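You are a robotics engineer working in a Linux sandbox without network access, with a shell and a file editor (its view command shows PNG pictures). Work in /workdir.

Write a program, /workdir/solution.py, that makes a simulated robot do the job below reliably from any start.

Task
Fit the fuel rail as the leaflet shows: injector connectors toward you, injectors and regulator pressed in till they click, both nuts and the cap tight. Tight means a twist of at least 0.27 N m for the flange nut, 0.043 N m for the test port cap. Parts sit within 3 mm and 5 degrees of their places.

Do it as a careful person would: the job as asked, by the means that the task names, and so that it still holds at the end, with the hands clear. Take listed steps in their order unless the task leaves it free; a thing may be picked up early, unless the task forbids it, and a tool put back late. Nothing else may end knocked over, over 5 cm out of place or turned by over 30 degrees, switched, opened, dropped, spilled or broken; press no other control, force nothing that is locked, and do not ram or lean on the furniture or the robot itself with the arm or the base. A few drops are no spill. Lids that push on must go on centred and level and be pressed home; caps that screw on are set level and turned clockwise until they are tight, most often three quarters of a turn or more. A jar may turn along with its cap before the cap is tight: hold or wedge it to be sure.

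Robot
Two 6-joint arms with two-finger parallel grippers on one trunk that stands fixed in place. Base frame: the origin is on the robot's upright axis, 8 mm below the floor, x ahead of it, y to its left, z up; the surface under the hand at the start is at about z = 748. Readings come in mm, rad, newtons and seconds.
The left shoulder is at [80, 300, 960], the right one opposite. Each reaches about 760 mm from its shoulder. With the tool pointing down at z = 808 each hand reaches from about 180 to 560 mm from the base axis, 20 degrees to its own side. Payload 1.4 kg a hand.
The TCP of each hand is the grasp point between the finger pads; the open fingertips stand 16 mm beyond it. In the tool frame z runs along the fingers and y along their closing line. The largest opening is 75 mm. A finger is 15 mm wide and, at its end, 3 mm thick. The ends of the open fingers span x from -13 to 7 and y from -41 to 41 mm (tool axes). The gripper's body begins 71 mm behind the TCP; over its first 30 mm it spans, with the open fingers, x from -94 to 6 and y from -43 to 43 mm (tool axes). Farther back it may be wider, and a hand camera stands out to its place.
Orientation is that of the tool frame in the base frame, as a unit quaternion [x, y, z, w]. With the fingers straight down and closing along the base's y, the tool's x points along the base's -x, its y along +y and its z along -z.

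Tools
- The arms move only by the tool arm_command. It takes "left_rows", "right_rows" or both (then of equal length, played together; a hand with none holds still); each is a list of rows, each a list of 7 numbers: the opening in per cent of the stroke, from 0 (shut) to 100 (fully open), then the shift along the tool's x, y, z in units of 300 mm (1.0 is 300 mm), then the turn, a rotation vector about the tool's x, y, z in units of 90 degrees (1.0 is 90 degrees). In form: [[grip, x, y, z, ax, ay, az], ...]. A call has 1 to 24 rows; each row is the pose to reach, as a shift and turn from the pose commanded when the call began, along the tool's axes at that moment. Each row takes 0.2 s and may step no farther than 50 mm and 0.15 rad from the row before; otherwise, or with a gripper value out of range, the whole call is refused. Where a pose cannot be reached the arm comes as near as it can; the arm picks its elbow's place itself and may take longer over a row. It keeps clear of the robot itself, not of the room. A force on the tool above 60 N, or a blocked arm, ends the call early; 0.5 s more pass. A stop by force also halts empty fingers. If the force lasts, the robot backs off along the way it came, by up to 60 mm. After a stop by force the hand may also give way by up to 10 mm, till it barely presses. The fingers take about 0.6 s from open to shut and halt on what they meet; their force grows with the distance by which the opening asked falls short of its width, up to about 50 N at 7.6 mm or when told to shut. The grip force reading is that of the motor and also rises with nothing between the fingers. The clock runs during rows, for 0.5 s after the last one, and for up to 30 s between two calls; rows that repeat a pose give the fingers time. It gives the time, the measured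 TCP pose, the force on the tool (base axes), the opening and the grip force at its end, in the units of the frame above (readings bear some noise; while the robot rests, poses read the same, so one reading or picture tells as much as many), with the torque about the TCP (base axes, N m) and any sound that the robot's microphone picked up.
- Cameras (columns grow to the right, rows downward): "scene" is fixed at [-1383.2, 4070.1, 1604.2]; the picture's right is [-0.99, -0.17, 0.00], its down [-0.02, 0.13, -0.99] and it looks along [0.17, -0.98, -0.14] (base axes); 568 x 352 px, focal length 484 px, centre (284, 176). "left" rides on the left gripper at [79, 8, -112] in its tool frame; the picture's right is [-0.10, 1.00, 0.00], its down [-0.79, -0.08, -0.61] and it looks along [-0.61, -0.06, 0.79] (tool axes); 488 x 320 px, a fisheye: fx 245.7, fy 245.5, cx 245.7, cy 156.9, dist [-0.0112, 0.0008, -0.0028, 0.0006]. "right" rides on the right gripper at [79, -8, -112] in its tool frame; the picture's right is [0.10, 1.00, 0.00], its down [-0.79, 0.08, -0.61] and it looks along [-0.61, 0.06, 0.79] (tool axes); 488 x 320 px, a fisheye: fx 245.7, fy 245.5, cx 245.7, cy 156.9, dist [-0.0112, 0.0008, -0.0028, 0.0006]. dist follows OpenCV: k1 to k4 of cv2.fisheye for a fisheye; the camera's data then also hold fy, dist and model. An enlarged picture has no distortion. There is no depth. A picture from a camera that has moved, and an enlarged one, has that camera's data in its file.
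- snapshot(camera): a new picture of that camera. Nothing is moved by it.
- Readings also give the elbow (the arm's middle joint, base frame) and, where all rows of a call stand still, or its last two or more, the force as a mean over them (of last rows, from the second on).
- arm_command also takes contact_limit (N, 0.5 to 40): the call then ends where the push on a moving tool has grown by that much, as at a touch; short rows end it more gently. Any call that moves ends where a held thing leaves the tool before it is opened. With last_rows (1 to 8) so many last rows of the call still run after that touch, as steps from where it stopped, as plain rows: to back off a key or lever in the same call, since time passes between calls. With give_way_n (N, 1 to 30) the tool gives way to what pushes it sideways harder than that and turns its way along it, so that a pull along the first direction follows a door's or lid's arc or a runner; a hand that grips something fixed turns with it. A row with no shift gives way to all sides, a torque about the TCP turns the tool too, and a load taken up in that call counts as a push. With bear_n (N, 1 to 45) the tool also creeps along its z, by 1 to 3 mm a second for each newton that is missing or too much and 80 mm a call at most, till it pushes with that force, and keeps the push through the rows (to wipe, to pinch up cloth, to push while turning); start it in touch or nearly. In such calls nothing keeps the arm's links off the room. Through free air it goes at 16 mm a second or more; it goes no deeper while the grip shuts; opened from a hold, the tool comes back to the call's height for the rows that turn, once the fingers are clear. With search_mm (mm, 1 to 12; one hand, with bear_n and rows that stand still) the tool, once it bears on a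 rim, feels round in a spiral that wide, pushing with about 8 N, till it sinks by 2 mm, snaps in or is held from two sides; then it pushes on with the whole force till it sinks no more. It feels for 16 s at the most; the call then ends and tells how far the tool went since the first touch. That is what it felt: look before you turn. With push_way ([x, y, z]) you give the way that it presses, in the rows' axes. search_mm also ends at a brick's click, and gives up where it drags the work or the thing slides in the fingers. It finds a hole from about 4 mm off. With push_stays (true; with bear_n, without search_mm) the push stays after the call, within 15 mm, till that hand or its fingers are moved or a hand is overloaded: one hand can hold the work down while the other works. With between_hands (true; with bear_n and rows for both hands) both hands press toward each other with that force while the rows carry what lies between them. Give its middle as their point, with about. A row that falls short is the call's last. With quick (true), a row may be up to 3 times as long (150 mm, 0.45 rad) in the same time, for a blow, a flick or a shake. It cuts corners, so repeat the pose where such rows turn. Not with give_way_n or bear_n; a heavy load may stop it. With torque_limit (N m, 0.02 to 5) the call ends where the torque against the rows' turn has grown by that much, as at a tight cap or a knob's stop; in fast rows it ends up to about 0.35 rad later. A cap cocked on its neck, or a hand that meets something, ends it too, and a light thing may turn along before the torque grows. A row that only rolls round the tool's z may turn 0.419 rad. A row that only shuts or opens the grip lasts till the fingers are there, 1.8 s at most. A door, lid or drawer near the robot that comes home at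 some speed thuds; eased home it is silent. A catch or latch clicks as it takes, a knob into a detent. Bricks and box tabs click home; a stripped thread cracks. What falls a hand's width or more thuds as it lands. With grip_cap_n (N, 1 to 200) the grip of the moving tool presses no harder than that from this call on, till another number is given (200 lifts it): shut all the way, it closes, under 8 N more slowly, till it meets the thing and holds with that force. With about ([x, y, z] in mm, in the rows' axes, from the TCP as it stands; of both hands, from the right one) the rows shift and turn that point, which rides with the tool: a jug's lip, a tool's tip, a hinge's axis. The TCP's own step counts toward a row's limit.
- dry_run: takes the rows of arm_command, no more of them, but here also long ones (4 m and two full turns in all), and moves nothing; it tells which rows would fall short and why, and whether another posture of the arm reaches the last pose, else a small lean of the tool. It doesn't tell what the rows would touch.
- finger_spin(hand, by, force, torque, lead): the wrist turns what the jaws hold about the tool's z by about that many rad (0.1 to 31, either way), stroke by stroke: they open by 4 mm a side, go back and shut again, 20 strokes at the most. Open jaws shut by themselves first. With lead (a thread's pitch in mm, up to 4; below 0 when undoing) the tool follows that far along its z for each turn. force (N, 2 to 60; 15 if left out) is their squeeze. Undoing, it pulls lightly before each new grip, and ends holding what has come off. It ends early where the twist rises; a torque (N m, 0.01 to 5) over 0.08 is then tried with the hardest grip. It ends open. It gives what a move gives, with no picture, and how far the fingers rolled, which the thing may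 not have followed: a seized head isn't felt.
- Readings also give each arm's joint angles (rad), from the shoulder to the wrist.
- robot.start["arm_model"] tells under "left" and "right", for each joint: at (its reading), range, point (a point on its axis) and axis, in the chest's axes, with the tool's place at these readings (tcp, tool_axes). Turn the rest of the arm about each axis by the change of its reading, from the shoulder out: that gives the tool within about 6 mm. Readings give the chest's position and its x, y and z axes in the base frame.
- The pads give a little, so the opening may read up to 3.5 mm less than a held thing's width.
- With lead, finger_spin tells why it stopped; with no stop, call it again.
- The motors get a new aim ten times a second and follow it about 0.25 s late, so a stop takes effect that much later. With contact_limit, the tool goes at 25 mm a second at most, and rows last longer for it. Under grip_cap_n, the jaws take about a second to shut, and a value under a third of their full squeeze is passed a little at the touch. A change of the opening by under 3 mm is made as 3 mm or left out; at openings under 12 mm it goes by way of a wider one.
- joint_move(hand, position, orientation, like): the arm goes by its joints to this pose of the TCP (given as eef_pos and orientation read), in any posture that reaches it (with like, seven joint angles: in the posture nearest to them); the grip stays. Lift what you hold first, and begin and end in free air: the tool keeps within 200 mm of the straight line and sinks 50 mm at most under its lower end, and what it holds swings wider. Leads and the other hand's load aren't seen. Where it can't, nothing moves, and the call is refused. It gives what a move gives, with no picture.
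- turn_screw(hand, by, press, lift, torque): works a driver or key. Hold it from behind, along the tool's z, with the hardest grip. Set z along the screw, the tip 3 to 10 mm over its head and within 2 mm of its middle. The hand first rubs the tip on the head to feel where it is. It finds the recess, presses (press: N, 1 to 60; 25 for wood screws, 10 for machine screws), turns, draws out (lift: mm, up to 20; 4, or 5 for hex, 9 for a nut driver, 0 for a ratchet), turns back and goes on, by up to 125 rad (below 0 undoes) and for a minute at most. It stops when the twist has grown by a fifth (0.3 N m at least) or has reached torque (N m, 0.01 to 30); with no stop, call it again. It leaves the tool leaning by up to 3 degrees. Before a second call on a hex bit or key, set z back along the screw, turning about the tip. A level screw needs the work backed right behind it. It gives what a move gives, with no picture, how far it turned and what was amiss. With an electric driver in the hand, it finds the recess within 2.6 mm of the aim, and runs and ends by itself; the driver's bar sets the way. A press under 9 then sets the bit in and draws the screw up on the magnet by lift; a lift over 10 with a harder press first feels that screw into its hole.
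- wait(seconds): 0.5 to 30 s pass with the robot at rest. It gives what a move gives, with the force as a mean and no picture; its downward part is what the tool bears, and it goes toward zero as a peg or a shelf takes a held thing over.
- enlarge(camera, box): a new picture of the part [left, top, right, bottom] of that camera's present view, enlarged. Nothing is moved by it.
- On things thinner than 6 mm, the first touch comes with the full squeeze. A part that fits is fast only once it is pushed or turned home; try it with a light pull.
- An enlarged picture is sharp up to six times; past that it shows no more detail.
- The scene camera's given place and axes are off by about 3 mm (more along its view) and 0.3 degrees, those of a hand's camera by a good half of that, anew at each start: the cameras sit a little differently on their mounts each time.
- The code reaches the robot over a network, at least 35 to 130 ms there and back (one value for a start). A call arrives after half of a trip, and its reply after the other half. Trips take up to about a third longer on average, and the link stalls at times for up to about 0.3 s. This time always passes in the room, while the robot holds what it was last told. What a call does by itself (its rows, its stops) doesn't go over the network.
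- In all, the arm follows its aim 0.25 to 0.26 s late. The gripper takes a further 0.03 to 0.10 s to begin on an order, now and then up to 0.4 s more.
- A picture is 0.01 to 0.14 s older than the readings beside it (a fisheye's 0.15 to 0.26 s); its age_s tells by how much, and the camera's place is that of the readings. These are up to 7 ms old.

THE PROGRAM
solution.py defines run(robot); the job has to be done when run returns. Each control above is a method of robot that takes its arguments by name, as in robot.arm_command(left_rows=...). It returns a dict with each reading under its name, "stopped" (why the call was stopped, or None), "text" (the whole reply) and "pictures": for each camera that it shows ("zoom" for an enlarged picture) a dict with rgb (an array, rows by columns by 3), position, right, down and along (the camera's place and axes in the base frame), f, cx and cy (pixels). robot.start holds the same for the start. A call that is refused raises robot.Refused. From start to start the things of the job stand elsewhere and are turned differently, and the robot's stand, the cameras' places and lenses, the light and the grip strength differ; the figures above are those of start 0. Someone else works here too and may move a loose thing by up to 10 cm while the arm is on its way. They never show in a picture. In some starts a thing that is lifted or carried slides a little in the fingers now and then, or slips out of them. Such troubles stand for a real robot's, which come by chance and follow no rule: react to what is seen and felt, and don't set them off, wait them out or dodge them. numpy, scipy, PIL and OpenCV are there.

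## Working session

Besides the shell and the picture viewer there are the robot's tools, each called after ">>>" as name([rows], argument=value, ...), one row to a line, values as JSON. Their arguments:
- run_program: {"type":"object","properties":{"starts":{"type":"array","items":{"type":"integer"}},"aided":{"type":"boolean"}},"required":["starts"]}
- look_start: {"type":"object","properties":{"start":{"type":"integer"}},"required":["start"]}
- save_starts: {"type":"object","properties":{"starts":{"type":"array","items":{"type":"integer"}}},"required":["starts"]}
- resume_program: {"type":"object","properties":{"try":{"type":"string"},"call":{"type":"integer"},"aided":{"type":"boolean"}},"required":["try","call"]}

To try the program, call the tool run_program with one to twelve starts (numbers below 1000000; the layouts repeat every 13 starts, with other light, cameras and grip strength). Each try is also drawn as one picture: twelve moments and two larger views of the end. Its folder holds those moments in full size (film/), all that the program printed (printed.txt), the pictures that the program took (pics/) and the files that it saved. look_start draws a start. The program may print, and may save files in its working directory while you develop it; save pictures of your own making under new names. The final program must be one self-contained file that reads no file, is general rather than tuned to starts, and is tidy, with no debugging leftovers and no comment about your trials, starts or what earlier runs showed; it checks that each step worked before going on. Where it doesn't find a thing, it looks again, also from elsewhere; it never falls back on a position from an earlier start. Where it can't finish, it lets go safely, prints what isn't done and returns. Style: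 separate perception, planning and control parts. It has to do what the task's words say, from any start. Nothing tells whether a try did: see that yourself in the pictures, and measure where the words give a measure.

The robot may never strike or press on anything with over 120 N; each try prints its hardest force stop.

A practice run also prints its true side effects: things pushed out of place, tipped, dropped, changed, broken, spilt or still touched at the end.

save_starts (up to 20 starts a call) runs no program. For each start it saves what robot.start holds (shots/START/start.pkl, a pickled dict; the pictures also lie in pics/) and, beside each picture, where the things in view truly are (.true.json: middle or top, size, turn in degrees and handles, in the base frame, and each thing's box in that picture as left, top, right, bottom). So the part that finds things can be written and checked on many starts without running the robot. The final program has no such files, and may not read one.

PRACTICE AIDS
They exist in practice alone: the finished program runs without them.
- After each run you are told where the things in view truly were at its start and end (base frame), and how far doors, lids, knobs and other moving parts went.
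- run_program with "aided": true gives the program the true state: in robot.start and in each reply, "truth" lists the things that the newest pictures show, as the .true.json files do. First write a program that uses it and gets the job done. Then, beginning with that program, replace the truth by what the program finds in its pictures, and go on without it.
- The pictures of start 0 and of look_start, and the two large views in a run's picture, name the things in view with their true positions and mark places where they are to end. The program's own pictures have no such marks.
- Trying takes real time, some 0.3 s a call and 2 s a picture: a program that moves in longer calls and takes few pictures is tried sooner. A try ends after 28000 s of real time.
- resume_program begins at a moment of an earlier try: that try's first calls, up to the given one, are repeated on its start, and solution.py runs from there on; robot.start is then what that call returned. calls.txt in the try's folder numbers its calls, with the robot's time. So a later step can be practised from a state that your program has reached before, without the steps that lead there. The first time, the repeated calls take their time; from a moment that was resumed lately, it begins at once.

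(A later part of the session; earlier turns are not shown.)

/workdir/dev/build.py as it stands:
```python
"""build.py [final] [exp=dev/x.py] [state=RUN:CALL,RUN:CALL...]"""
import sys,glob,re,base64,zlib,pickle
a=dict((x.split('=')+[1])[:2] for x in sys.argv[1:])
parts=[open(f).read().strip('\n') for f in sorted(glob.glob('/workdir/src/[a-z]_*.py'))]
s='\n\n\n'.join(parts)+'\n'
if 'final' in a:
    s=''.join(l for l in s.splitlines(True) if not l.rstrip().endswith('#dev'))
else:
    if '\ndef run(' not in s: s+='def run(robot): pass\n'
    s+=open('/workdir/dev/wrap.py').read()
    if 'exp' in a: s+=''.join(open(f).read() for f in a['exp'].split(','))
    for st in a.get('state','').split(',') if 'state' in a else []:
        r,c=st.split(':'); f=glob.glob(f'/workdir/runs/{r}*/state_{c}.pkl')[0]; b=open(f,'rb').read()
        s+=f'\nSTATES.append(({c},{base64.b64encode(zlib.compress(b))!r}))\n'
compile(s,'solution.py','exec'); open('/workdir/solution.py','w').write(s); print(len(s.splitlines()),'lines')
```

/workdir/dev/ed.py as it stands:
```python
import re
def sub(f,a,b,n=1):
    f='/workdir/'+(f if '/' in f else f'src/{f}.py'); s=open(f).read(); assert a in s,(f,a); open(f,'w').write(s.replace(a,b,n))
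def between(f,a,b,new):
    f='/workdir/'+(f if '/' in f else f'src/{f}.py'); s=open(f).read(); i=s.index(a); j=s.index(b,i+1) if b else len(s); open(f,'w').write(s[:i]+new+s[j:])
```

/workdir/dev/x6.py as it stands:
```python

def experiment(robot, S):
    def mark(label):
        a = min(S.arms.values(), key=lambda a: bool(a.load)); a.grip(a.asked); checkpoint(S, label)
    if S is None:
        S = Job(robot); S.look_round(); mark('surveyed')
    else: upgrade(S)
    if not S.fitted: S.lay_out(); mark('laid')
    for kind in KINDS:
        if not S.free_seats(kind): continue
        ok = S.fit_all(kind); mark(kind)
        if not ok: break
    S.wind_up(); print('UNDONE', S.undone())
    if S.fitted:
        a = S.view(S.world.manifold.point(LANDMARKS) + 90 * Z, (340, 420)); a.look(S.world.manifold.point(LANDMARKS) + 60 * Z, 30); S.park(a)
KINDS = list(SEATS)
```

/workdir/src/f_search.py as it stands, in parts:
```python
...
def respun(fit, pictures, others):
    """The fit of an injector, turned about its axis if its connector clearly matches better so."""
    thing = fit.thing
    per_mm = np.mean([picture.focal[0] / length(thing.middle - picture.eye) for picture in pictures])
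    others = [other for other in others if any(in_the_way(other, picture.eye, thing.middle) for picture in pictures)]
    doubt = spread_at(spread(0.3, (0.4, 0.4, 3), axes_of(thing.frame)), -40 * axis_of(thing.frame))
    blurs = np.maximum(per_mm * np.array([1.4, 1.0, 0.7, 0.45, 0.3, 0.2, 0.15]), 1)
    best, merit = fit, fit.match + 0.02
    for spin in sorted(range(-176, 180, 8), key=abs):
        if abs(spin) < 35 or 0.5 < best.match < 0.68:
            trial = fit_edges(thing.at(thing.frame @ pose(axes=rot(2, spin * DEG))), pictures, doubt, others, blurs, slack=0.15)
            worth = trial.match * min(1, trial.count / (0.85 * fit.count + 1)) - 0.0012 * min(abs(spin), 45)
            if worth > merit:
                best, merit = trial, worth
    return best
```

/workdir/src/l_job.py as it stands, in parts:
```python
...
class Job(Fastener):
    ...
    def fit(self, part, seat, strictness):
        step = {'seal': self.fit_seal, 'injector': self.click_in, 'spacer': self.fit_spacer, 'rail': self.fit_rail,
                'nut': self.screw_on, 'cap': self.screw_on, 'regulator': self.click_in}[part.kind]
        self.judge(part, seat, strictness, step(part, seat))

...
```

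```bash
cd /workdir && cat src/k_handling.py
```

```text
SQUEEZE = {'seal': 200, 'injector': 200, 'spacer': 35, 'rail': 200, 'nut': 35, 'cap': 12, 'regulator': 200,
           'driver': 200}
CLICKING = ('injector', 'regulator')
SEAL_PINCH, MOST_SAG = 1.9, 66.0
FLEX = 0.2    # mm per N by which a blocked hand is read to go on
LEADS, THREAD_LENGTHS = {'nut': 1.25, 'cap': 0.8}, {'nut': 8.8, 'cap': 2.4}
TIGHT = {'nut': 0.27, 'cap': 0.043}
SURELY_TIGHT = {'nut': 1.5 * TIGHT['nut'], 'cap': 2 * TIGHT['cap']}
CRANK_SQUEEZES = {'nut': (8, 200), 'cap': (14, 20)}    # to run down and to tighten


class Load:
    """A part in a hand: its pose in the tool frame, its width there, and whether it cannot swivel."""

    def __init__(self, part, frame, width, firm):
        self.part, self.frame, self.width, self.firm = part, frame, width, firm
        self.setbacks, self.snapped = 0, False

    @property
    def middle(self):
        return self.part.at(self.frame).middle


class Observer(Station):
    """Measures things in close pictures."""

    @staticmethod
    def outline(thing):
        """Points that frame a thing for an enlarged picture."""
        balls = thing.balls()
        return (balls[:, None, :3] + balls[:, None, 3:] * np.vstack([np.eye(3), -np.eye(3)])).reshape(-1, 3)

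    def see(self, thing, pictures, focus, doubt):
        """The pose of a thing, held or not, in close pictures; None if it doesn't show there."""
        guess, others = thing, self.world.solids(thing)
        for arm in self.arms.values():
            if arm.load and arm.load.part is thing:
                guess, others = arm.held, others + [arm.hand]
            elif arm.load:
                others = self.world.solids(thing, arm.load.part) + [arm.hand, arm.held]
        fit = measure(guess, pictures, focus, doubt, others)
        if fit.match < 0.66:
            wider = measure(guess, pictures, focus, 9 * doubt, others, restarts=20)
            dbg('   wider %.2f %.2f' % (fit.match, wider.match))  #dev
            fit = wider if wider.match > fit.match + (0.015 if thing.kind == 'driver' else 0.1) else fit
        if thing.kind == 'injector' and fit.match > 0.45:
            fit = respun(fit, pictures, others)
        dbg('   see', 'held' if guess is not thing else '', thing.kind, 'm %.2f n %d' % (fit.match, fit.count), carry(fit.thing.frame @ inverse(guess.frame), focus) - focus, difference(fit.thing.frame, guess.frame)[3:] / DEG)  #dev
        for picture in pictures: note('measure', picture=picture, thing=guess, fit=fit.thing, others=others, focus=focus, doubt=doubt, match=fit.match, held=guess is not thing)  #dev
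        least = 0.35 if thing.kind == 'seal' and guess is not thing else 0.52
        return fit.thing.frame if likeness(fit, pictures, others) > least and fit.count > 20 else None

    def register(self, arm, thing, pictures, focus, doubt, most=np.inf):
        """Corrects where the arm and its pictures are believed to be, from a known thing in them.

        Returns the pose of the thing as it is seen to be turned about the focus.
        """
        frame = self.see(thing, pictures, focus, doubt)
        shift = None if frame is None else focus - carry(frame @ inverse(thing.frame), focus)
        if shift is None or length(shift) > most:
            raise Setback(f'the {thing.kind} is not where it was')
        arm.model.local = arm.model.local + shift
        for picture in pictures:
            picture.repose(thing.frame @ inverse(frame) @ picture.camera)
        return shifted(frame, shift)

    def anchor(self, arm, part, spot):
        """With the arm registered to a loose part: corrects the places of both by the big things near a spot."""
        def shift_both(shift):
            part.frame, arm.model.local = shifted(part.frame, shift), arm.model.local + shift

        if length(arm.model.local) > 7:
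            shift_both(-arm.model.local)
        near = [thing for thing in self.world.solids(part) if thing.size.max() > 200 and thing.distance(spot[None])[0] < 45
                and thing.place[2] + thing.size[2] > part.middle[2] - 1]
        for thing in near:
            frame = self.see(thing, [arm.look(spot[None], 100)], spot, spread(3, 0.3))
            shift = ORIGIN if frame is None else carry(frame @ inverse(thing.frame), spot) - spot
            if thing is near[0]:
                shift_both(-shift)
            else:
                thing.frame = shifted(thing.frame, shift * [1, 1, 0])
        shift_both(self.world.rested(part).place - part.place)

    def check_load(self, arm, pictures, shift, turn_deg, spin_deg):
        """Finds how the part sits in the hand."""
        part = arm.load.part
        doubt = spread((shift, 0.25, shift), (turn_deg / 3, turn_deg, turn_deg / 3), axes_of(arm.tool))
        doubt += spread(0, (0, 0, spin_deg * (part.kind in ('injector', 'nut'))), axes_of(arm.held.frame))
        if part.kind == 'seal' and len(pictures) == 1:
            doubt = spread((shift, shift, 0.1), 0.5, axes_of(pictures[0].camera))
        frame = self.see(part, pictures, carry(arm.tool, PAD_MIDDLE), doubt)
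        if frame is None and arm.width > 5 and part.kind not in LONG:
            fit, merit = pose_part(part.kind, arm.held.middle, pictures, part.scale, self.world.solids(part))
            dbg('   in hand anew %.2f' % merit)  #dev
            frame = fit.thing.frame if merit > 0.6 else None
        if frame is None and part.kind != 'seal':
            raise Setback(f'the {part.kind} is not in the hand as it was taken')
        if frame is None or part.at(frame).distance(carry(arm.tool, [FRONT_CORNER, BACK_CORNER, PAD_DEEP])).min() > 3.5:
            raise LostGrip(f'the {part.kind} is no longer between the fingers')
        arm.load.frame = inverse(arm.tool) @ frame

    def range_load(self, arm, pictures):
        """Corrects the arm along its own line of sight by where its load shows in pictures from aside."""
        held = arm.held
        doubt = spread((0.4, 0.4, 3), 0.4, swing(Z, unit(held.middle - place_of(arm.camera))))
        fit = measure(held, pictures, held.middle, doubt, self.world.solids(arm.load.part) + [arm.hand], restarts=6)
        dbg('   ranged m %.2f n %d' % (fit.match, fit.count), fit.thing.middle - held.middle)  #dev
        if fit.match > 0.5 and fit.count > 20:
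            arm.model.local = arm.model.local + fit.thing.middle - held.middle

    def review(self, arm, part, host, doubt):
        """Measures, against its host, how a part sits that the arm has just let go of."""
        pictures = [arm.look(np.vstack([self.outline(part), part.place + ring_points(18, [-18, 0], 6)]), 5)]
        wide = [arm.look(part.place[None], 85)] if part.kind == 'nut' else []
        self.register(arm, host, pictures + wide, part.place, spread(0.8, 0.25))
        frame = self.see(part, pictures, part.place, doubt)
        if frame is None:
            raise Setback(f'the {part.kind} is not where it was put')
        part.frame = frame

    def view_part(self, part, earlier=()):
        top = self.outline(part)[:, 2].max() + 2
        return self.view(part.middle * [1, 1, 0] + ring_points(0.2 * part.size.max(), [top], 6), (220, 280, 340), earlier)

    def register_host(self, arm, berth):
        self.register(arm, berth.host, [arm.look(berth.mouth[None], 85)], berth.mouth, spread(2.5, 0.3))

    def follow_host(self, berth):
        """Measures a light host anew, as it may have been pushed aside, and takes its berth along."""
        host = berth.host
        arm = self.view(host.place + ring_points(host.size.max() / 3, [host.size[2] + 2], 6), (280, 340))
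        frame = self.see(host, [arm.look(self.outline(host), 30)], berth.mouth, spread((8, 8, 2), (0.2, 0.2, 6)))
        if frame is not None:
            berth.frame = shifted(berth.frame, carry(frame @ inverse(host.frame), berth.mouth) - berth.mouth)
            host.frame = frame

    def find_anew(self, part, *spots):
        """Looks for a part at the spots, then round about; it is struck off if it isn't found."""
        self.world.things.remove(part)
        found = next(filter(None, (self.inspect(part.kind, spot) for spot in spots)), None) or self.seek(part.kind, part.middle)
        if found:
            part.frame = found.frame
            self.world.things.append(part)

    def relocate(self, part):
        """Makes sure that a part is where it is believed to be, or else finds out where it has got to."""
        try:
            arm = self.view_part(part)
            part.frame = self.register(arm, part, [arm.look(self.outline(part), 20)], part.middle, spread(4, 4))
            self.anchor(arm, part, part.middle)
        except Setback:
            self.find_anew(part, *[part.middle] * (part.kind not in LONG))

    def mouths(self, arm, berth):
        """The points at which the load will meet its host."""
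        if arm.load.part.kind == 'rail':
            return self.world.manifold.point([(STUD_X, y, STUD_TOP) for y in STUD_Y])
        return berth.mouth[None]

    def post_viewers(self, arm, berth):
        """The arms whose cameras see the load over its berth; the free one is brought to look from aside."""
        mouths, viewers = self.mouths(arm, berth), []
        for viewer in (arm, self.other(arm)):
            try:
                if viewer is not arm:
                    points = np.vstack([mouth + ring_points(15, (1, 9), 5) for mouth in mouths])
                    self.view(points, (230, 300, 380, 470), [arm.camera], 0.4 * len(mouths), [viewer])
                self.register(viewer, berth.host, [viewer.look(mouths, 85)], berth.mouth, spread(2.5, 0.3))
                viewers.append(viewer)
            except Setback as setback:
                dbg('  no view', viewer.side, setback)  #dev
                continue
        return viewers

    def sight(self, arm, berth, viewers, spin_deg=2):
        """Finds where the load is against the mouth of its berth."""
        mouths, seen, registered = self.mouths(arm, berth), [], []
        scenes = [np.vstack([self.outline(arm.held), berth.mouth + ring_points(20, [-20, 0], 6)])]
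        scenes += [mouth + ring_points(30, [-45, 5], 6) for mouth in mouths if len(mouths) > 1]
        for viewer in viewers:
            pictures = [viewer.look(scene, 4) for scene in scenes[:1 if viewer is arm else None]]
            with suppress(Setback):
                self.register(viewer, berth.host, pictures, berth.mouth, spread(0.6, 0.2), 3.5)
                registered.append(viewer)
            seen += pictures * (viewer is arm or viewer in registered)
        if not registered:
            raise Setback(f'the place of the {arm.load.part.kind} is not to be seen')
        squeezed = arm.load.part.kind == 'seal' and len(seen) == 2
        self.check_load(arm, seen[:1] if squeezed else seen, 1.5, 3, spin_deg)
        if squeezed:
            self.range_load(arm, seen[1:])
        dbg('  sight', arm.held.place - berth.mouth, truly(arm.robot, arm.load.part.kind, arm.held.middle))  #dev


class Handler(Observer):
    """Takes parts up and sets them down, guided by the hands' cameras."""

    def __init__(self, robot):
        super().__init__(robot)
        self.clicked, self.slips, self.setbacks = set(), Counter(), Counter()
        self.stance = None

    def go_to(self, arm, tool, opening=FULL_OPENING):
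        self.stance = tool
        q, margin = arm.model.solve(shifted(tool, arm.model.local))
        if margin < 0.02:
            raise Setback(f'the {arm.side} arm cannot reach there')
        self.go(arm, q, opening)

    @staticmethod
    def home_in(arm, goal, point=ORIGIN, tolerance=1.2):
        for _ in range(3):
            arm.glide(goal, point=point)
            if length(arm.shortfall(point)) < tolerance:
                break

    def plan(self, part, goals, arm=None):
        """The first hop of the best way for a part, which the arm may be holding, to one of the berths."""
        held = arm and (arm.side, inverse(arm.load.frame), arm.load.width, arm.load.firm)
        cost, hops = plan_hops(self.world, self.calibration.models, part, goals, held)
        dbg(' plan', part.kind, '%.2f' % cost, desc(part, hops))  #dev
        if not hops:
            raise NoGrip(f'there is no way to bring the {part.kind} to its place')
        return hops[0]

    def has_room(self, arm, part, hop):
        tool = part.frame @ hop.take_grip
        stops = np.stack([tool, opened(tool, (hop.take_opening - hop.width) / 2), shifted(tool, LIFT * Z)])
        q, margins = arm.model.solve(stops)
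        balls = arm_balls(arm.model, q[:2], hand_balls([hop.width, hop.take_opening]))
        dbg('  room %.1f' % self.world.clearance(balls, self.world.without(part), 9).min(), margins.min(), arm.model.local)  #dev
        return margins.min() > 0.02 and self.world.clearance(balls, self.world.without(part), 3).min() > -0.8

    def grasp(self, part, hop):
        """Shuts a hand on the part and returns its arm; None if the part turns out to lie so that there's no room."""
        arm, grip, width, opening = self.arms[hop.side], hop.take_grip, hop.width, hop.take_opening

        def goal(back):
            return opened(part.frame @ grip, (opening - width) / 2) @ pose(-back * Z)

        upright = axis_of(part.frame)[2] > 0.99 and part.kind not in ('injector', 'driver')
        turn = (0.3, 0.3, 6 if part.kind == 'nut' else 1) if upright else (2, 2, 3)
        self.go_to(arm, part.frame @ grip @ pose(-BACK_OFF * Z), opening)
        for back, slack in ((16, 4), (0, 1)):
            pinch = carry(part.frame @ grip, PAD_MIDDLE)
            part.frame = self.register(arm, part, [arm.look(self.outline(part), 2 + 2 * slack)], pinch, spread(slack, turn))
            if back:
                self.anchor(arm, part, pinch)
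                if not self.has_room(arm, part, hop):
                    return None
            self.home_in(arm, goal(back), tolerance=1.3 + back)
        if length(arm.shortfall()) > 4.5:
            raise Bump(f'the fingers meet something beside the {part.kind}')
        dbg('  at grip', arm.shortfall(), arm.force)  #dev
        arm.relax()
        rows = arm.line(arm.tool @ inverse(goal(0)) @ part.frame @ grip, 3)
        shut = width - SEAL_PINCH - 0.5 * min(self.slips[part], 4) if part.kind == 'seal' else 0
        openings = np.r_[np.linspace(opening, width + 2, len(rows) + 1)[1:-1], [shut] * 3]
        with suppress(LostGrip):
            arm.play(settling(settling(rows)), openings, free=False, grip_cap_n=SQUEEZE[part.kind])
        if arm.width > width:
            arm.grip(shut)
        if part.kind == 'nut':
            self.get_off_flange(arm, width)
        dbg('  gripped', arm.width, round(width, 1), arm.shortfall(), arm.force)  #dev
        askew = length(difference(grip, hop.held_grip)[3:])
        if not -5 < arm.width - width < 3 + 2 * (part.kind == 'nut') + 20 * askew:
            raise Setback(f'the {part.kind} is not between the fingers')
        miss = inverse(arm.tool) @ part.frame @ grip
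        arm.load = Load(part, pose(-miss[1, 3] * Y) @ miss @ inverse(hop.held_grip), width, hop.firm)
< truncated lines 272-352 >
        return goal @ inverse(arm.load.frame)

    def set_down(self, arm, hop):
        berth = hop.berth
        self.go_to(arm, shifted(self.aim(arm, berth.frame, berth.frame @ hop.put_grip), (berth.depth + HOVER) * Z))
        if berth.host:
            self.enter(arm, berth)
        else:
            arm.glide(self.aim(arm, shifted(berth.frame, 5 * Z)))

    def enter(self, arm, berth):
        """Brings the load, from above, some way into the mouth of a berth."""
        def move(height, pace):
            arm.glide(self.aim(arm, shifted(berth.frame, (berth.depth + height) * Z + aside)), None, pace,
                      place_of(arm.load.frame), height > 0)
            dbg('  at', height, arm.held.place - berth.mouth, difference(arm.tool, self.aim(arm, berth.frame))[3:] / DEG, arm.force)  #dev
            return (berth.mouth - arm.held.place)[2]

        def astray():
            tips = carry(inverse(arm.tool), self.mouths(arm, berth))
            miss = carry(arm.tool, tips) - carry(self.aim(arm, berth.frame), tips)
            return length(miss[:, :2]).max() > 1.5 or axis_of(arm.held.frame)[2] < np.cos(1.5 * DEG)

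        inside, aside = 0 if arm.load.part.kind in THREADED else min(7.0, berth.depth + 1), ORIGIN
        viewers = self.post_viewers(arm, berth)
        move(6, 8)
        for aside in np.vstack([ORIGIN, ORIGIN, ring_points(1.2, [0], 3), ring_points(2.4, [0], 5)]):
            self.sight(arm, berth, viewers)
            if length(difference(self.aim(arm, berth.frame), arm.tool)[3:]) > 12 * DEG:
                raise Setback(f'the {arm.load.part.kind} has turned in the fingers')
            if astray():
                move(4, 5)
            if move(-3.5, 3) > min(1.5, inside - 3):
                if inside < 5 or move(-inside, 3) > inside - 3.5 + FLEX * max(arm.force[2] - 3, 0):
                    return
            arm.glide(shifted(arm.tool, 5 * Z), pace=4)
        raise Setback(f'the {arm.load.part.kind} does not go in')

    def lower(self, arm, berth, height):
        """Goes down until the load is at that height over its pose in the berth; where it sticks, it is wiggled.

        The soft wrist turns friction from below into a push aside, which jams; so a force straight down leads the way.
        """
        tip, goal = place_of(arm.load.frame), shifted(arm.tool, (place_of(berth.frame) - arm.held.place + height)[2] * Z)
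        for force in (2 * bool(berth.host), 4, 6, 8):
            arm.relax()
            if force > 4:
                self.wiggle(arm)
                arm.relax()
            rows = settling(arm.line(goal, 4))
            to_go = np.abs(arm.model.tool(rows)[:, 2, 3] - goal[2, 3])
            leads = np.minimum(force, to_go / arm.kinematics.sag(arm.q))
            arm.play(rows, None, np.outer(leads, arm.preload(arm.q, np.r_[-Z, ORIGIN], tip)), free=False)
            dbg('  lowered', arm.held.place - place_of(berth.frame), arm.force)  #dev
            if arm.shortfall(tip)[2] > height - 5 or not berth.host:
                return
        raise Setback(f'the {arm.load.part.kind} sticks on its way in')

    @staticmethod
    def bear_down(arm, point, forces, rock=False):
        """Pushes down by a point of the tool, harder and harder and at last rocking, unless its load snaps in."""
        forces = np.unique(np.minimum(forces, MOST_SAG / arm.kinematics.sag(arm.q)))
        for push in [[-force * Z] for force in forces] + [ring_points(aside, [-forces[-1]], 12) for aside in (3, 7)] * rock:
            if not (arm.load and arm.load.snapped):
                arm.push(push, point)
                dbg('  press %.0f' % -push[0][2], difference(arm.tool @ pose(point), arm.intended_tool @ pose(point)) * U6, arm.force, arm.width)  #dev
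                arm.follow(0.5 * rock)
        arm.push([ORIGIN], point)

    @staticmethod
    def wiggle(arm):
        """Pushes the load lightly down and toward all sides, so that it finds the middle of its hole."""
        arm.push([*ring_points(2.5, [-1.5, -3], 8), -6 * Z, -6 * Z, ORIGIN], place_of(arm.load.frame))

    def tamp(self, part, spot, opening, forces, bias=ORIGIN):
        """Presses on a spot of a part with the fingertips, biased square to their closing line; returns the arm."""
        options = [(*press_stance(self.world, arm.model, arm.q, spot, opening, self.world.without(part)), arm)
                   for arm in self.arms.values()]
        cost, tool, tip, arm = min(options, key=lambda option: option[0])
        if not np.isfinite(cost):
            raise Setback(f'no hand can press on the {part.kind}')
        dbg(' tamp', arm.side, cost, tip, arm.kinematics.sag(arm.model.solve(tool)[0]))  #dev
        tool = shifted(tool, bias - dot(bias, axis_of(tool, 1)) * axis_of(tool, 1))
        self.go_to(arm, shifted(tool, 8 * Z) @ pose(-18 * Z), opening)
        self.register(arm, self.world.manifold, [arm.look(spot[None], 85)], spot, spread(2.5, 0.3))
        self.home_in(arm, shifted(tool, 7 * Z), tip, 2)
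        with suppress(Setback):
            self.register(arm, self.world.manifold, [arm.look(spot[None], margin) for margin in (30, 85)], spot, spread(1, 0.25), 4)
        arm.glide(tool, pace=3, free=False)
        self.bear_down(arm, tip, forces)
        arm.glide(shifted(tool, 6 * Z) @ pose(-25 * Z))
        return arm

    def let_go(self, arm, opening):
        arm.load.part.frame = arm.held.frame
        if arm.load.snapped and arm.load.part.kind in CLICKING:
            self.clicked.add(arm.load.part)
        gap, arm.load = (opening - arm.load.width) / 2, None
        arm.relax()
        rows = np.vstack([arm.intended] * 2)
        with suppress(Setback):
            rows = np.vstack([arm.intended, arm.line(opened(arm.tool, gap), 2)])
        arm.play(settling(rows), np.r_[np.linspace(arm.width + 4, opening, len(rows)), opening], free=False)
        self.retreat(arm)

    def put_aside(self, arm):
        """Lays the load on a free spot, however it sits in the hand."""
        opening = arm.load.width + 12
        tool = unloading_stance(self.world, arm.model, arm.load.part, arm.load.frame, opening)
        if tool is None:
            raise Setback(f'there is no place to lay the {arm.load.part.kind} down')
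        self.go_to(arm, shifted(tool, HOVER * Z))
        arm.glide(tool, pace=3, free=False)
        self.let_go(arm, opening)

    def draw(self, part, berth):
        """Draws a part out of its berth, and sets the berth to where the cameras then take the part to have stood."""
        if arm := self.grasp(part, self.plan(part, [berth])):
            start = arm.tool
            arm.glide(shifted(start, (berth.depth - 6) * Z), pace=5, free=False)
            in_mouth, rise = arm.q, place_of(arm.tool - start)[2]
            arm.glide(shifted(start, (berth.depth + 8) * Z), pace=5)
            arm.model.local = ORIGIN
            self.sight(arm, berth, self.post_viewers(arm, berth))
            berth.frame = shifted(arm.model.tool(in_mouth) @ arm.load.frame, -rise * Z)
        return arm

    def shove(self, driver, berth, part, start):
        """Takes the driver from its berth, unless it is in hand, and pushes a part farther from its start."""
        if not (arm := self.holder() or self.draw(driver, berth)):
            return
        self.check_load(arm, [arm.look(self.outline(arm.held))], 1.5, 5, 0)
        push = plan_shove(self.world, self.calibration.models, arm.side, driver, arm.load.frame, part, part.middle - start)
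        if not push:
            raise Setback(f'the {part.kind} cannot be pushed')
        dbg(' shove', self.world.manifold.local(part.middle), push.shift, '%.1f' % push.merit, push.outcome, truly(arm.robot, 'driver', arm.held.middle))  #dev
        self.go_to(arm, self.aim(arm, push.stops[0]))
        with suppress(Setback):
            self.register(arm, self.world.manifold, [arm.look(push.floor[None], 130)], push.floor, spread(2.5, 0.3), 9)
        nose = place_of(arm.load.frame)
        arm.glide(self.aim(arm, push.stops[1]), pace=6, point=nose)
        down = arm.shortfall(nose)[2] > -8
        for stop in push.stops[[3, 4] if down else [0]]:
            dbg('  nose', self.world.manifold.local(arm.held.place), arm.shortfall(nose), arm.force)  #dev
            arm.glide(self.aim(arm, stop), pace=6, point=nose)
        part.frame = shifted(part.frame, 0.8 * down * push.outcome)
        self.find_anew(part)
        if part in self.world.things:
            self.relocate(part)

    @staticmethod
    def retreat(arm):
        """Draws an open hand back along its fingers, as far as the arm can."""
        for back in (BACK_OFF, 25, 12):
            with suppress(Setback):
                return arm.glide(arm.tool @ pose(-back * Z))


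class Fastener(Handler):
    """Screws parts on with the fingers, stroke by stroke, with the hand swinging round the thread."""

    def swing(self, arm, crank, part, start, end, pace=45.0):
        """Turns the part clockwise; returns the twist (N m) that the arm feels about the thread at the end."""
        rows = arm.rows(crank.tools(part.place, np.linspace(start, end, 17), LEADS[part.kind] * part.scale), pace)
        with suppress(LostGrip):
            arm.play(settling(rows), free=False)
        return arm.torque[2] + np.cross(place_of(arm.tool) - part.place, arm.force)[2] / 1000

    @staticmethod
    def holds_fast(arm):
        """Pulls lightly on what the hand holds; False if that comes up."""
        arm.glide(shifted(arm.tool, 8 * Z), pace=3, free=False)
        dbg('  pulled', arm.shortfall(np.array(PAD_TIP)), arm.force)  #dev
        return arm.shortfall(np.array(PAD_TIP))[2] - FLEX * arm.force[2] > 2.3

    def start_thread(self, part, seat):
        """Sets a part level on its thread and turns it till it has caught."""
        arm, hop = self.deliver(part, seat)
        part.frame = frame = shifted(seat.frame, THREAD_LENGTHS[part.kind] * part.scale * Z)
        crank = Crank(self.world, arm.model, part, seat, shifted(self.aim(arm, frame), -part.place))
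        span = max(crank.span, 30 * DEG)
        for depth in (1, 3, 5):
            pressed = part.at(shifted(frame, -depth * Z))
            arm.glide(crank.tools(pressed.place), pace=3, free=False)
            self.swing(arm, crank, pressed, 0, span, 30)
            if self.holds_fast(arm):
                self.let_go(arm, hop.put_opening)
                part.frame = frame
                return
            arm.play(arm.rows(crank.tools(pressed.place + 8 * Z, np.linspace(span, 0, 17)), 30))
        raise Setback(f'the {part.kind} does not catch its thread')

    def tighten(self, arm, crank, part, idle):
        """One stroke in short steps, up to a twist well over what is asked for; returns the twists that were felt."""
        angle, twists = 0.0, [0.0, 0.0]
        while angle < crank.span and min(twists[-2:]) < SURELY_TIGHT[part.kind] and arm.width > 5:
            step = min(np.interp(twists[-1], (0.1, 0.4), (20, 4)) * DEG, crank.span - angle)
            twists.append(self.swing(arm, crank, part, angle, angle + step, 25) - idle)
            angle += step
        dbg('  twists', np.array(twists[2:]), 'idle %.2f' % idle, arm.width)  #dev
        return np.array(twists)

    def swing_back(self, arm, crank, part, seat):
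        """Opens and returns for the next stroke; the part's height is measured or, where it is hidden, reckoned."""
        arm.relax()
        turned = -difference(arm.tool, crank.tools(part.place))[5]
        rows = arm.rows(crank.tools(part.place, np.linspace(turned, 0, 17)), 48)
        arm.play(np.vstack([arm.intended, arm.intended, rows, rows[-1]]), crank.opening)
        sunk = min(turned / (2 * np.pi) * LEADS[part.kind] * part.scale, (part.place - place_of(seat.frame))[2])
        part.frame = shifted(part.frame, -sunk * Z)
        with suppress(Setback):
            self.review(arm, part, seat.host, spread((0.05, 0.05, 0.8), (0.1, 0.1, 30)))

    def run_down(self, arm, crank, part, seat):
        """Makes strokes until the part is felt to be tight, or the pads have long slipped on a cap that is down.

        The cap's small twist hardly shows beside the joints' friction, so it gets three turns at the least.
        """
        lead, is_nut = LEADS[part.kind] * part.scale, part.kind == 'nut'
        per_turn = int(np.ceil(2 * np.pi / crank.span - 0.01))
        heights, idles, tight_steps, stalls = [], [0.1], [], 0
        for stroke in range(12 * per_turn):
            heights.append((part.place - place_of(seat.frame))[2])
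            stalls = (stalls + 1) * (stroke >= per_turn and heights[-1 - per_turn] - heights[-1] < 0.3 * lead)
            may_end = is_nut or stroke * crank.span > 5.9 * np.pi
            if stalls > per_turn and may_end and heights[-1] > 1.5:
                break
            if stalls > per_turn and may_end and not is_nut:
                return
            firm = stalls > 0 or is_nut and heights[-1] < 1.3
            self.home_in(arm, crank.tools(part.place), np.array(PAD_TIP))
            arm.shut(CRANK_SQUEEZES[part.kind][int(firm)], crank.width + 3)
            if arm.width < crank.width - 3.5:
                raise LostGrip(f'the {part.kind} is not on its thread')
            if firm:
                twists = self.tighten(arm, crank, part, np.percentile(idles, 40))
                tight_steps.append(is_nut * (twists > 1.2 * TIGHT[part.kind]).sum())
                slips_when_tight = sum(tight_steps) > 2 and np.count_nonzero(tight_steps) > 1
                if may_end and (twists[-2:].min() >= SURELY_TIGHT[part.kind] or slips_when_tight):
                    return
            else:
                idles.append(self.swing(arm, crank, part, 0, crank.span))
            dbg('  stroke h %.2f T %.2f' % (heights[-1], idles[-1]), arm.width, arm.shortfall(), truly(arm.robot, part.kind, part.at(seat.frame).middle))  #dev
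            self.swing_back(arm, crank, part, seat)
        raise Setback(f'the {part.kind} does not run down its thread')

    def screw_on(self, part, seat):
        if self.holder() or not seat.holds(part):
            self.start_thread(part, seat)
        crank, arm = max(((Crank(self.world, arm.model, part, seat), arm) for arm in self.arms.values()),
                         key=lambda option: option[0].merit)
        dbg(' crank', arm.side, crank.span / DEG, angle_between(axis_of(crank.grip), -Z) / DEG)  #dev
        if not crank.span:
            raise Setback(f'no hand can turn the {part.kind}')
        self.go_to(arm, crank.tools(part.place) @ pose(-BACK_OFF / 2 * Z), crank.opening)
        self.register_host(arm, seat)
        part.frame = pose(np.r_[seat.mouth[:2], part.place[2]])
        with suppress(Setback):
            self.review(arm, part, seat.host, spread((0.3, 0.3, 1.5), (0.1, 0.1, 30)))
        self.run_down(arm, crank, part, seat)
        arm.relax()
        arm.play([arm.intended] * 3, crank.opening)
        self.retreat(arm)
        return arm
```

```bash
cd /workdir && cat src/l_job.py
```

```text
DEPTHS = {'seal': BOSS_TOP - SEAL_FLOOR, 'injector': NOZZLE, 'spacer': STUD_TOP - POST_TOP,
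          'rail': STUD_TOP - RAIL_SEAT - TAB_LOW, 'nut': STUD_TOP - RAIL_SEAT - TAB_TOP,
          'cap': PORT_TOP - PORT_FOOT, 'regulator': SPIGOT}
PUSHES = (14, 20, 27, 35, 41, 47)
SHIFT_LIMIT, TURN_LIMIT = 3.0, 5 * DEG
MOST_ATTEMPTS, MOST_SHOVES = 14, 12
TROUBLES = (Setback, ValueError)    # a fit to pictures that show too little ends in a ValueError


class Job(Fastener):
    """The steps of the leaflet."""

    def __init__(self, robot):
        super().__init__(robot)
        self.fitted, self.presses = [], Counter()

    def seats(self, kind):
        """The seats of that kind, the one farthest from the arms first."""
        manifold = self.world.manifold
        host = self.world.of_kind('rail')[0] if kind in ('cap', 'regulator') else manifold
        seats = [Berth(pose(place, axes_of(manifold.frame)), 0.0, host, DEPTHS[kind] * manifold.scale)
                 for place in manifold.point(SEATS[kind])]
        return sorted(seats, key=lambda seat: -min(length(seat.mouth - arm.kinematics.base) for arm in self.arms.values()))

    def free_seats(self, kind):
        return [seat for seat in self.seats(kind) if not any(part.kind == kind and seat.holds(part) for part in self.fitted)]

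    def in_seat(self, part):
        return any(length((part.place - place)[:2]) < 12 and part.place[2] > place[2] - 6
                   for place in self.world.manifold.point(SEATS[part.kind]))

    def taking_cost(self, part, world):
        return Relay(world, self.calibration.models, part, []).taking_cost()

    def fit_seal(self, part, seat):
        forces = PUSHES[1:4]
        if not seat.holds(part) or axis_of(part.frame)[2] < np.cos(16 * DEG):
            arm, hop = self.deliver(part, Berth(shifted(seat.frame, 2 * Z), 0.0, seat.host, seat.depth - 2))
            self.wiggle(arm)
            self.let_go(arm, hop.put_opening)
            self.review(arm, part, seat.host, spread(1, 4))
            dbg('  released', part.place - place_of(seat.frame), axis_of(part.frame)[:2] / DEG, truly(arm.robot, 'seal', part.middle))  #dev
            if length((part.place - seat.mouth)[:2]) > 3 or axis_of(part.frame)[2] < np.cos(16 * DEG):
                return arm
            forces = [22]
        top = np.r_[(part.place + seat.mouth)[:2] / 2, place_of(seat.frame)[2] + SEAL_HEIGHT * part.scale]
        return self.tamp(part, top, 15 * part.scale, forces, np.clip(-25 * axis_of(part.frame) * [1, 1, 0], -3, 3))

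    def click_in(self, part, seat):
        """If a part doesn't click, it is let go to be taken anew where it stands or, every other time, drawn out."""
        arm, hop = self.deliver(part, seat)
        self.lower(arm, seat, 0)
        if hop.firm:
            self.bear_down(arm, np.array(PAD_MIDDLE), PUSHES, rock=True)
            self.presses[part] += 1
            if not arm.load.snapped and self.presses[part] % 2 == 0:
                raise Setback(f'the {part.kind} has not clicked')
        self.let_go(arm, hop.put_opening)
        return arm

    def fit_spacer(self, part, seat):
        arm, hop = self.deliver(part, seat)
        self.lower(arm, seat, 2)
        self.let_go(arm, hop.put_opening)
        return arm

    def fit_rail(self, part, seat):
        if seat.holds(part):
            high_end = np.sign(axis_of(part.frame, 1)[2]) * PITCH
            return self.tamp(part, part.point((0, high_end, BAR_TOP)), 0, PUSHES[2:5])
        arm, hop = self.deliver(part, seat)
        self.lower(arm, seat, 0)
        self.bear_down(arm, np.array(PAD_MIDDLE), PUSHES[:3])
        self.let_go(arm, hop.put_opening)
        return arm

    def misfit(self, arm, part, seat):
        """How far the arm sees a part off its seat, as shares of the limits on shift and turn."""
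        part.frame = seat.frame
        self.review(arm, part, seat.host, spread(1, {'rail': (0.4, 1, 0.2), 'nut': (1, 1, 30)}.get(part.kind, 4)))
        miss = difference(part.frame, seat.frame)
        turn = angle_between(axis_of(part.frame), Z) if part.kind in ROUND else length(miss[3:])
        shift = length(miss[:3]) + (part.kind == 'rail') * PITCH * abs(axis_of(part.frame, 1)[2])
        dbg('RESULT', '%.1f mm %.1f deg' % (shift, turn / DEG), truly(arm.robot, part.kind, part.at(seat.frame).middle, self.world))  #dev
        return np.array([shift / SHIFT_LIMIT, turn / TURN_LIMIT])

    def judge(self, part, seat, strictness, arm=None):
        """Counts a part as fitted if the arm sees it within that share of the limits; in doubt, it looks from elsewhere."""
        allowed, shares = np.array([1, max(strictness, 0.75 * (part in self.clicked))]), []
        with suppress(Setback):
            shares += [self.misfit(arm, part, seat)] if arm else []
        if not shares or part in self.clicked and (shares[0] > allowed).any():
            arm = self.view_part(part, [arm.camera] if arm else [])
            self.register_host(arm, seat)
            shares.append(self.misfit(arm, part, seat))
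        if (np.mean(shares, axis=0) < allowed).all() and (part in self.clicked or part.kind not in CLICKING):
            part.frame = seat.frame
            self.fitted.append(part)

    def fit(self, part, seat, strictness):
        step = {'seal': self.fit_seal, 'injector': self.click_in, 'spacer': self.fit_spacer, 'rail': self.fit_rail,
                'nut': self.screw_on, 'cap': self.screw_on, 'regulator': self.click_in}[part.kind]
        self.judge(part, seat, strictness, step(part, seat))

    def free_hand(self, arm):
        """Opens a hand that holds nothing any more and takes it clear."""
        if arm.load:
            part = arm.load.part
            fall = self.world.ground(arm.held.middle[None])[0] - arm.held.middle + part.size.min() / 2 * Z
            part.frame, arm.load = shifted(arm.held.frame, fall * (fall[2] < -part.size.max() / 2)), None
        elif self.router(arm, arm.width).gaps(arm.q) > 10:
            return
        arm.relax()
        arm.play([arm.intended] * 3, min(arm.width + 12, FULL_OPENING), free=False)
        self.retreat(arm)

    def recover(self, part, setback):
        """Lifts a part that is still held; else frees the hands, looks for the part and gets it within reach."""
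        arm, lost = self.holder(), isinstance(setback, LostGrip)
        self.slips[part] += lost
        self.setbacks[part] += 1
        if arm and arm.width > 0.77 * arm.load.width and not (lost and part.kind == 'seal'):
            with suppress(Setback):
                arm.glide(shifted(arm.tool, 22 * Z), free=False)
            arm.load.setbacks, arm.load.snapped = arm.load.setbacks + 1, False
            if part.kind in LONG or arm.load.setbacks < 3 and not isinstance(setback, NoGrip):
                return
            self.put_aside(arm)
        for arm in self.arms.values():
            self.free_hand(arm)
        self.relocate(part)
        stuck = isinstance(setback, NoGrip) or self.setbacks[part] > 2
        if stuck and part.kind not in LONG and not self.in_seat(part) and self.taking_cost(part, self.world) > 2.5:
            self.rake(part)

    def attempt(self, part, step, *arguments):
        """Tells whether a step with a part ran without a setback."""
        self.stance = None
        try:
            step(part, *arguments)
            return True
        except TROUBLES as setback:
            dbg('SETBACK', setback, '' if isinstance(setback, Setback) else 'CRASH ' + traceback.format_exc()[-900:])  #dev
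            if self.stance is not None and not isinstance(setback, NoGrip):
                self.world.mishaps.append((self.stance, 0.8 if isinstance(setback, Bump) else 0.25))
            with suppress(*TROUBLES):
                self.recover(part, setback)
            return False

    def bring(self, part, *berths):
        self.leave(*self.deliver(part, *berths))

    def rake(self, part):
        """Pushes a part that is hard to take out into the open with the nut driver, and puts that back."""
        world, start = self.world, part.middle
        for stand, driver in zip(world.of_kind('stand'), world.of_kind('driver')):
            berth = Berth(load_of(stand)[0].frame, 0.0, stand, DRIVER_DEPTH * stand.scale)
            outcomes = Counter()
            while (outcomes[True] < MOST_SHOVES and outcomes[False] < 4 and {part, driver} <= set(world.things)
                   and self.taking_cost(part, world) > 1.3 + 0.1 * outcomes[True]):
                outcomes[self.attempt(driver, self.shove, berth, part, start)] += 1
            for _ in range(MOST_ATTEMPTS):
                astray = self.holder() or driver in world.things and not berth.holds(driver)
                if astray and not self.attempt(driver, self.bring, berth):
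                    with suppress(*TROUBLES):
                        self.follow_host(berth)

    def loose(self, *kinds):
        """The part of these kinds that a hand still holds, or else those that aren't fitted."""
        arm = self.holder()
        if arm and arm.load.part.kind in kinds:
            return [arm.load.part]
        if arm:
            self.put_aside(arm)
        return [part for part in self.world.of_kind(*kinds) if part not in self.fitted]

    def fit_all(self, kind):
        """Fills the seats of one kind, first with parts that are in or at them; False if many attempts in a row fail."""
        def rank(part, seat):
            aloof = part.distance(seat.mouth[None], 30)[0] > 25
            return not seat.holds(part), aloof, failures[part] // 2, seats.index(seat), -part.place[0]

        failures = Counter()
        while self.free_seats(kind) and sum(failures.values()) < MOST_ATTEMPTS:
            if not self.loose(kind):
                self.world.things += filter(None, [self.seek(kind)])
            seats, parts = self.free_seats(kind), self.loose(kind)
            if not parts:
                return False
            part, seat = min(((part, seat) for part in parts for seat in seats), key=lambda pair: rank(*pair))
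            strictness = 0.55 if failures[part] < 3 else 1.0
            if not self.attempt(part, self.fit, seat, strictness) and part in self.clicked and not self.holder():
                self.attempt(part, self.judge, seat, strictness)
            failures = Counter() if part in self.fitted else failures + Counter([part])
        return not self.free_seats(kind)

    def hemmed_in(self, part):
        """Whether a part will be hard to take by the time that its turn has come."""
        world = self.world.with_fitted(('injector',) if part.kind == 'injector' else ('injector', 'rail'))
        return self.taking_cost(part, world) > 2

    def fetch(self, part):
        """Brings a part out into the open, and rather not next to the rail, which may have to be turned round."""
        world = self.world
        berths = [berth for berth in stations(world, part, self.seats(part.kind)[0]) if berth.host is not world.manifold]
        for berth in berths:
            berth.fee += 0.7 * any(rail.distance(berth.mouth[None], 130)[0] < 120 for rail in world.of_kind('rail'))
        self.bring(part, *berths)

    def lay_out(self):
        """Fetches the parts that lie too close to the manifold while there is still room to do so."""
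        tries = Counter()
        for _ in range(12):
            parts = [part for part in self.loose(*CLICKING) if self.holder() or tries[part] < 5
                     and self.world.manifold.distance(part.middle[None], 90)[0] < 89 and self.hemmed_in(part)]
            if not parts:
                break
            part = min(parts, key=lambda part: (tries[part], -abs(self.world.manifold.local(part.middle)[1])))
            dbg('FETCH', part.kind, self.world.manifold.local(part.middle))  #dev
            self.attempt(part, self.fetch)
            tries[part] += 1

    def look_round(self):
        for arm in self.arms.values():
            arm.travel([self.parking(arm)])
        for arm in self.arms.values():
            self.calibrate(arm)
        self.survey()

    def put_back(self, arm):
        self.bring(arm.load.part, Berth(arm.load.part.frame))

    def put_straight_down(self, arm):
        balls = arm.held.balls()
        gap = (balls[:, 2] - balls[:, 3] - self.world.ground(balls[:, :3])[:, 2]).min()
        with suppress(Setback):
            arm.glide(shifted(arm.tool, -max(gap, 0) * Z), pace=4, free=False)
        self.let_go(arm, arm.width + 12)

    def wind_up(self):
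        """Lays down what a hand still holds, in the best way that works, and takes both hands clear."""
        for way in (self.put_back, self.put_aside, self.put_straight_down):
            if arm := self.holder():
                with suppress(*TROUBLES):
                    way(arm)
        for arm in self.arms.values():
            with suppress(*TROUBLES):
                self.park(arm)

    def undone(self):
        counts = {kind: len(seats) - sum(part.kind == kind for part in self.fitted) for kind, seats in SEATS.items()}
        return [f'{count} {kind}' for kind, count in counts.items() if count]


def run(robot):
    job = Job(robot)
    try:
        job.look_round()
        job.lay_out()
        all(job.fit_all(kind) for kind in SEATS)
    except TROUBLES as setback:
        print('Stopped:', setback)
    job.wind_up()
    print('Not fitted: ' + ', '.join(job.undone()) if job.undone() else 'The fuel rail is fitted.')
```

```bash
cd /workdir && python3 - <<'E'
exec(open('/workdir/dev/ed.py').read())
sub('f_search','(0.85 * fit.count + 1)','(0.92 * fit.count + 1)')
sub('k_handling',"thing.kind == 'injector' and fit.match > 0.45:","thing.kind == 'injector' and 0.45 < fit.match < 0.74:")
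E
python3 dev/build.py exp=dev/x6.py; df -h /workdir | tail -1; du -sh runs
```

```text
3778 lines
/dev/vda        252G   14G   68G  17% /
13G	runs
```

```bash
cd /workdir && sed -n 268,356p src/k_handling.py
```

```text
        if not -5 < arm.width - width < 3 + 2 * (part.kind == 'nut') + 20 * askew:
            raise Setback(f'the {part.kind} is not between the fingers')
        miss = inverse(arm.tool) @ part.frame @ grip
        arm.load = Load(part, pose(-miss[1, 3] * Y) @ miss @ inverse(hop.held_grip), width, hop.firm)
        return arm

    @staticmethod
    def get_off_flange(arm, width):
        """Grips a nut anew, higher up, while the fingers hold only its flange, from which they would slip."""
        for _ in range(3):
            if arm.width > width + 0.8:
                dbg('  on flange', arm.width)  #dev
                arm.grip(width + 11)
                arm.glide(shifted(arm.tool, 1.3 * Z), pace=2)
                arm.shut(SQUEEZE['nut'], width)

    def twist(self, arm, berth):
        """Turns the load where it stands to its pose in the berth; False if the hand has no room for that."""
        viewers = []
        for _ in range(4):
            viewers = viewers or self.post_viewers(arm, berth)
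            self.sight(arm, berth, viewers, 6)
            goal = self.aim(arm, pose(arm.held.place, axes_of(berth.frame)))
            turn = length(difference(goal, arm.tool)[3:])
            if turn < 1.2 * DEG:
                break
            if turn > 7 * DEG:
                self.park(self.other(arm))
                viewers = []
            arm.relax()
            try:
                rows = arm.line(goal, 25, place_of(arm.load.frame))
            except Setback:
                return False
            if Router(self.world, arm.model, self.bystanders(arm), hand_balls(arm.width)).gaps(rows).min() < 1:
                return False
            arm.play(settling(rows), free=False)
            dbg('  twisted', len(rows), difference(arm.held.frame, berth.frame) * U6)  #dev
        return True

    def lift(self, arm, hop, goals):
        """Lifts the load; returns the hop, or another one if the part has shifted in the fingers."""
        arm.glide(shifted(arm.tool, LIFT * Z), pace=5)
        self.check_load(arm, [arm.look(self.outline(arm.held))], 1.5, 3, 5)
        strayed = difference(inverse(arm.load.frame), hop.held_grip)
        if hop.put_grip is None or length(strayed[:3]) > 4 or length(strayed[3:]) > 8 * DEG:
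            return self.plan(arm.load.part, goals, arm)
        return hop

    def deliver(self, part, *goals):
        """Moves a part, by as many hops as it takes, until it is held in the mouth of one of the berths."""
        for _ in range(10):
            arm = self.holder()
            hop = self.plan(part, goals, arm)
            if arm:
                self.set_down(arm, hop)
            elif not (arm := self.grasp(part, hop)):
                continue
            elif part in self.clicked or not (part.kind in CLICKING and hop.berth.holds(part) and self.twist(arm, hop.berth)):
                hop = self.lift(arm, hop, goals)
                self.clicked.discard(part)
                self.set_down(arm, hop)
            self.park(self.other(arm))
            if hop.berth in goals:
                return arm, hop
            self.leave(arm, hop)
        raise Setback(f'the {part.kind} cannot be taken as its place needs it')

    def leave(self, arm, hop):
        """Lowers the load into the hop's berth and lets go of it."""
        part, berth = arm.load.part, hop.berth
        self.lower(arm, berth, -1.5)
        self.let_go(arm, hop.put_opening)
        if berth.host:
            part.frame = pose(place_of(berth.frame), axes_of(part.frame))
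            self.review(arm, part, berth.host, spread((0.5, 0.5, 3), (2, 2, 8)))
        else:
            part.frame = self.world.rested(part).frame

    @staticmethod
    def aim(arm, goal, like=None):
        """The tool pose that has the load at the goal; a round part is turned about as in the like pose."""
        if arm.load.part.kind in ROUND:
            held = axes_of((arm.intended_tool if like is None else like) @ arm.load.frame)
            goal = pose(place_of(goal), swing(held[:, 2], axis_of(goal)) @ held)
        return goal @ inverse(arm.load.frame)

    def set_down(self, arm, hop):
        berth = hop.berth
```

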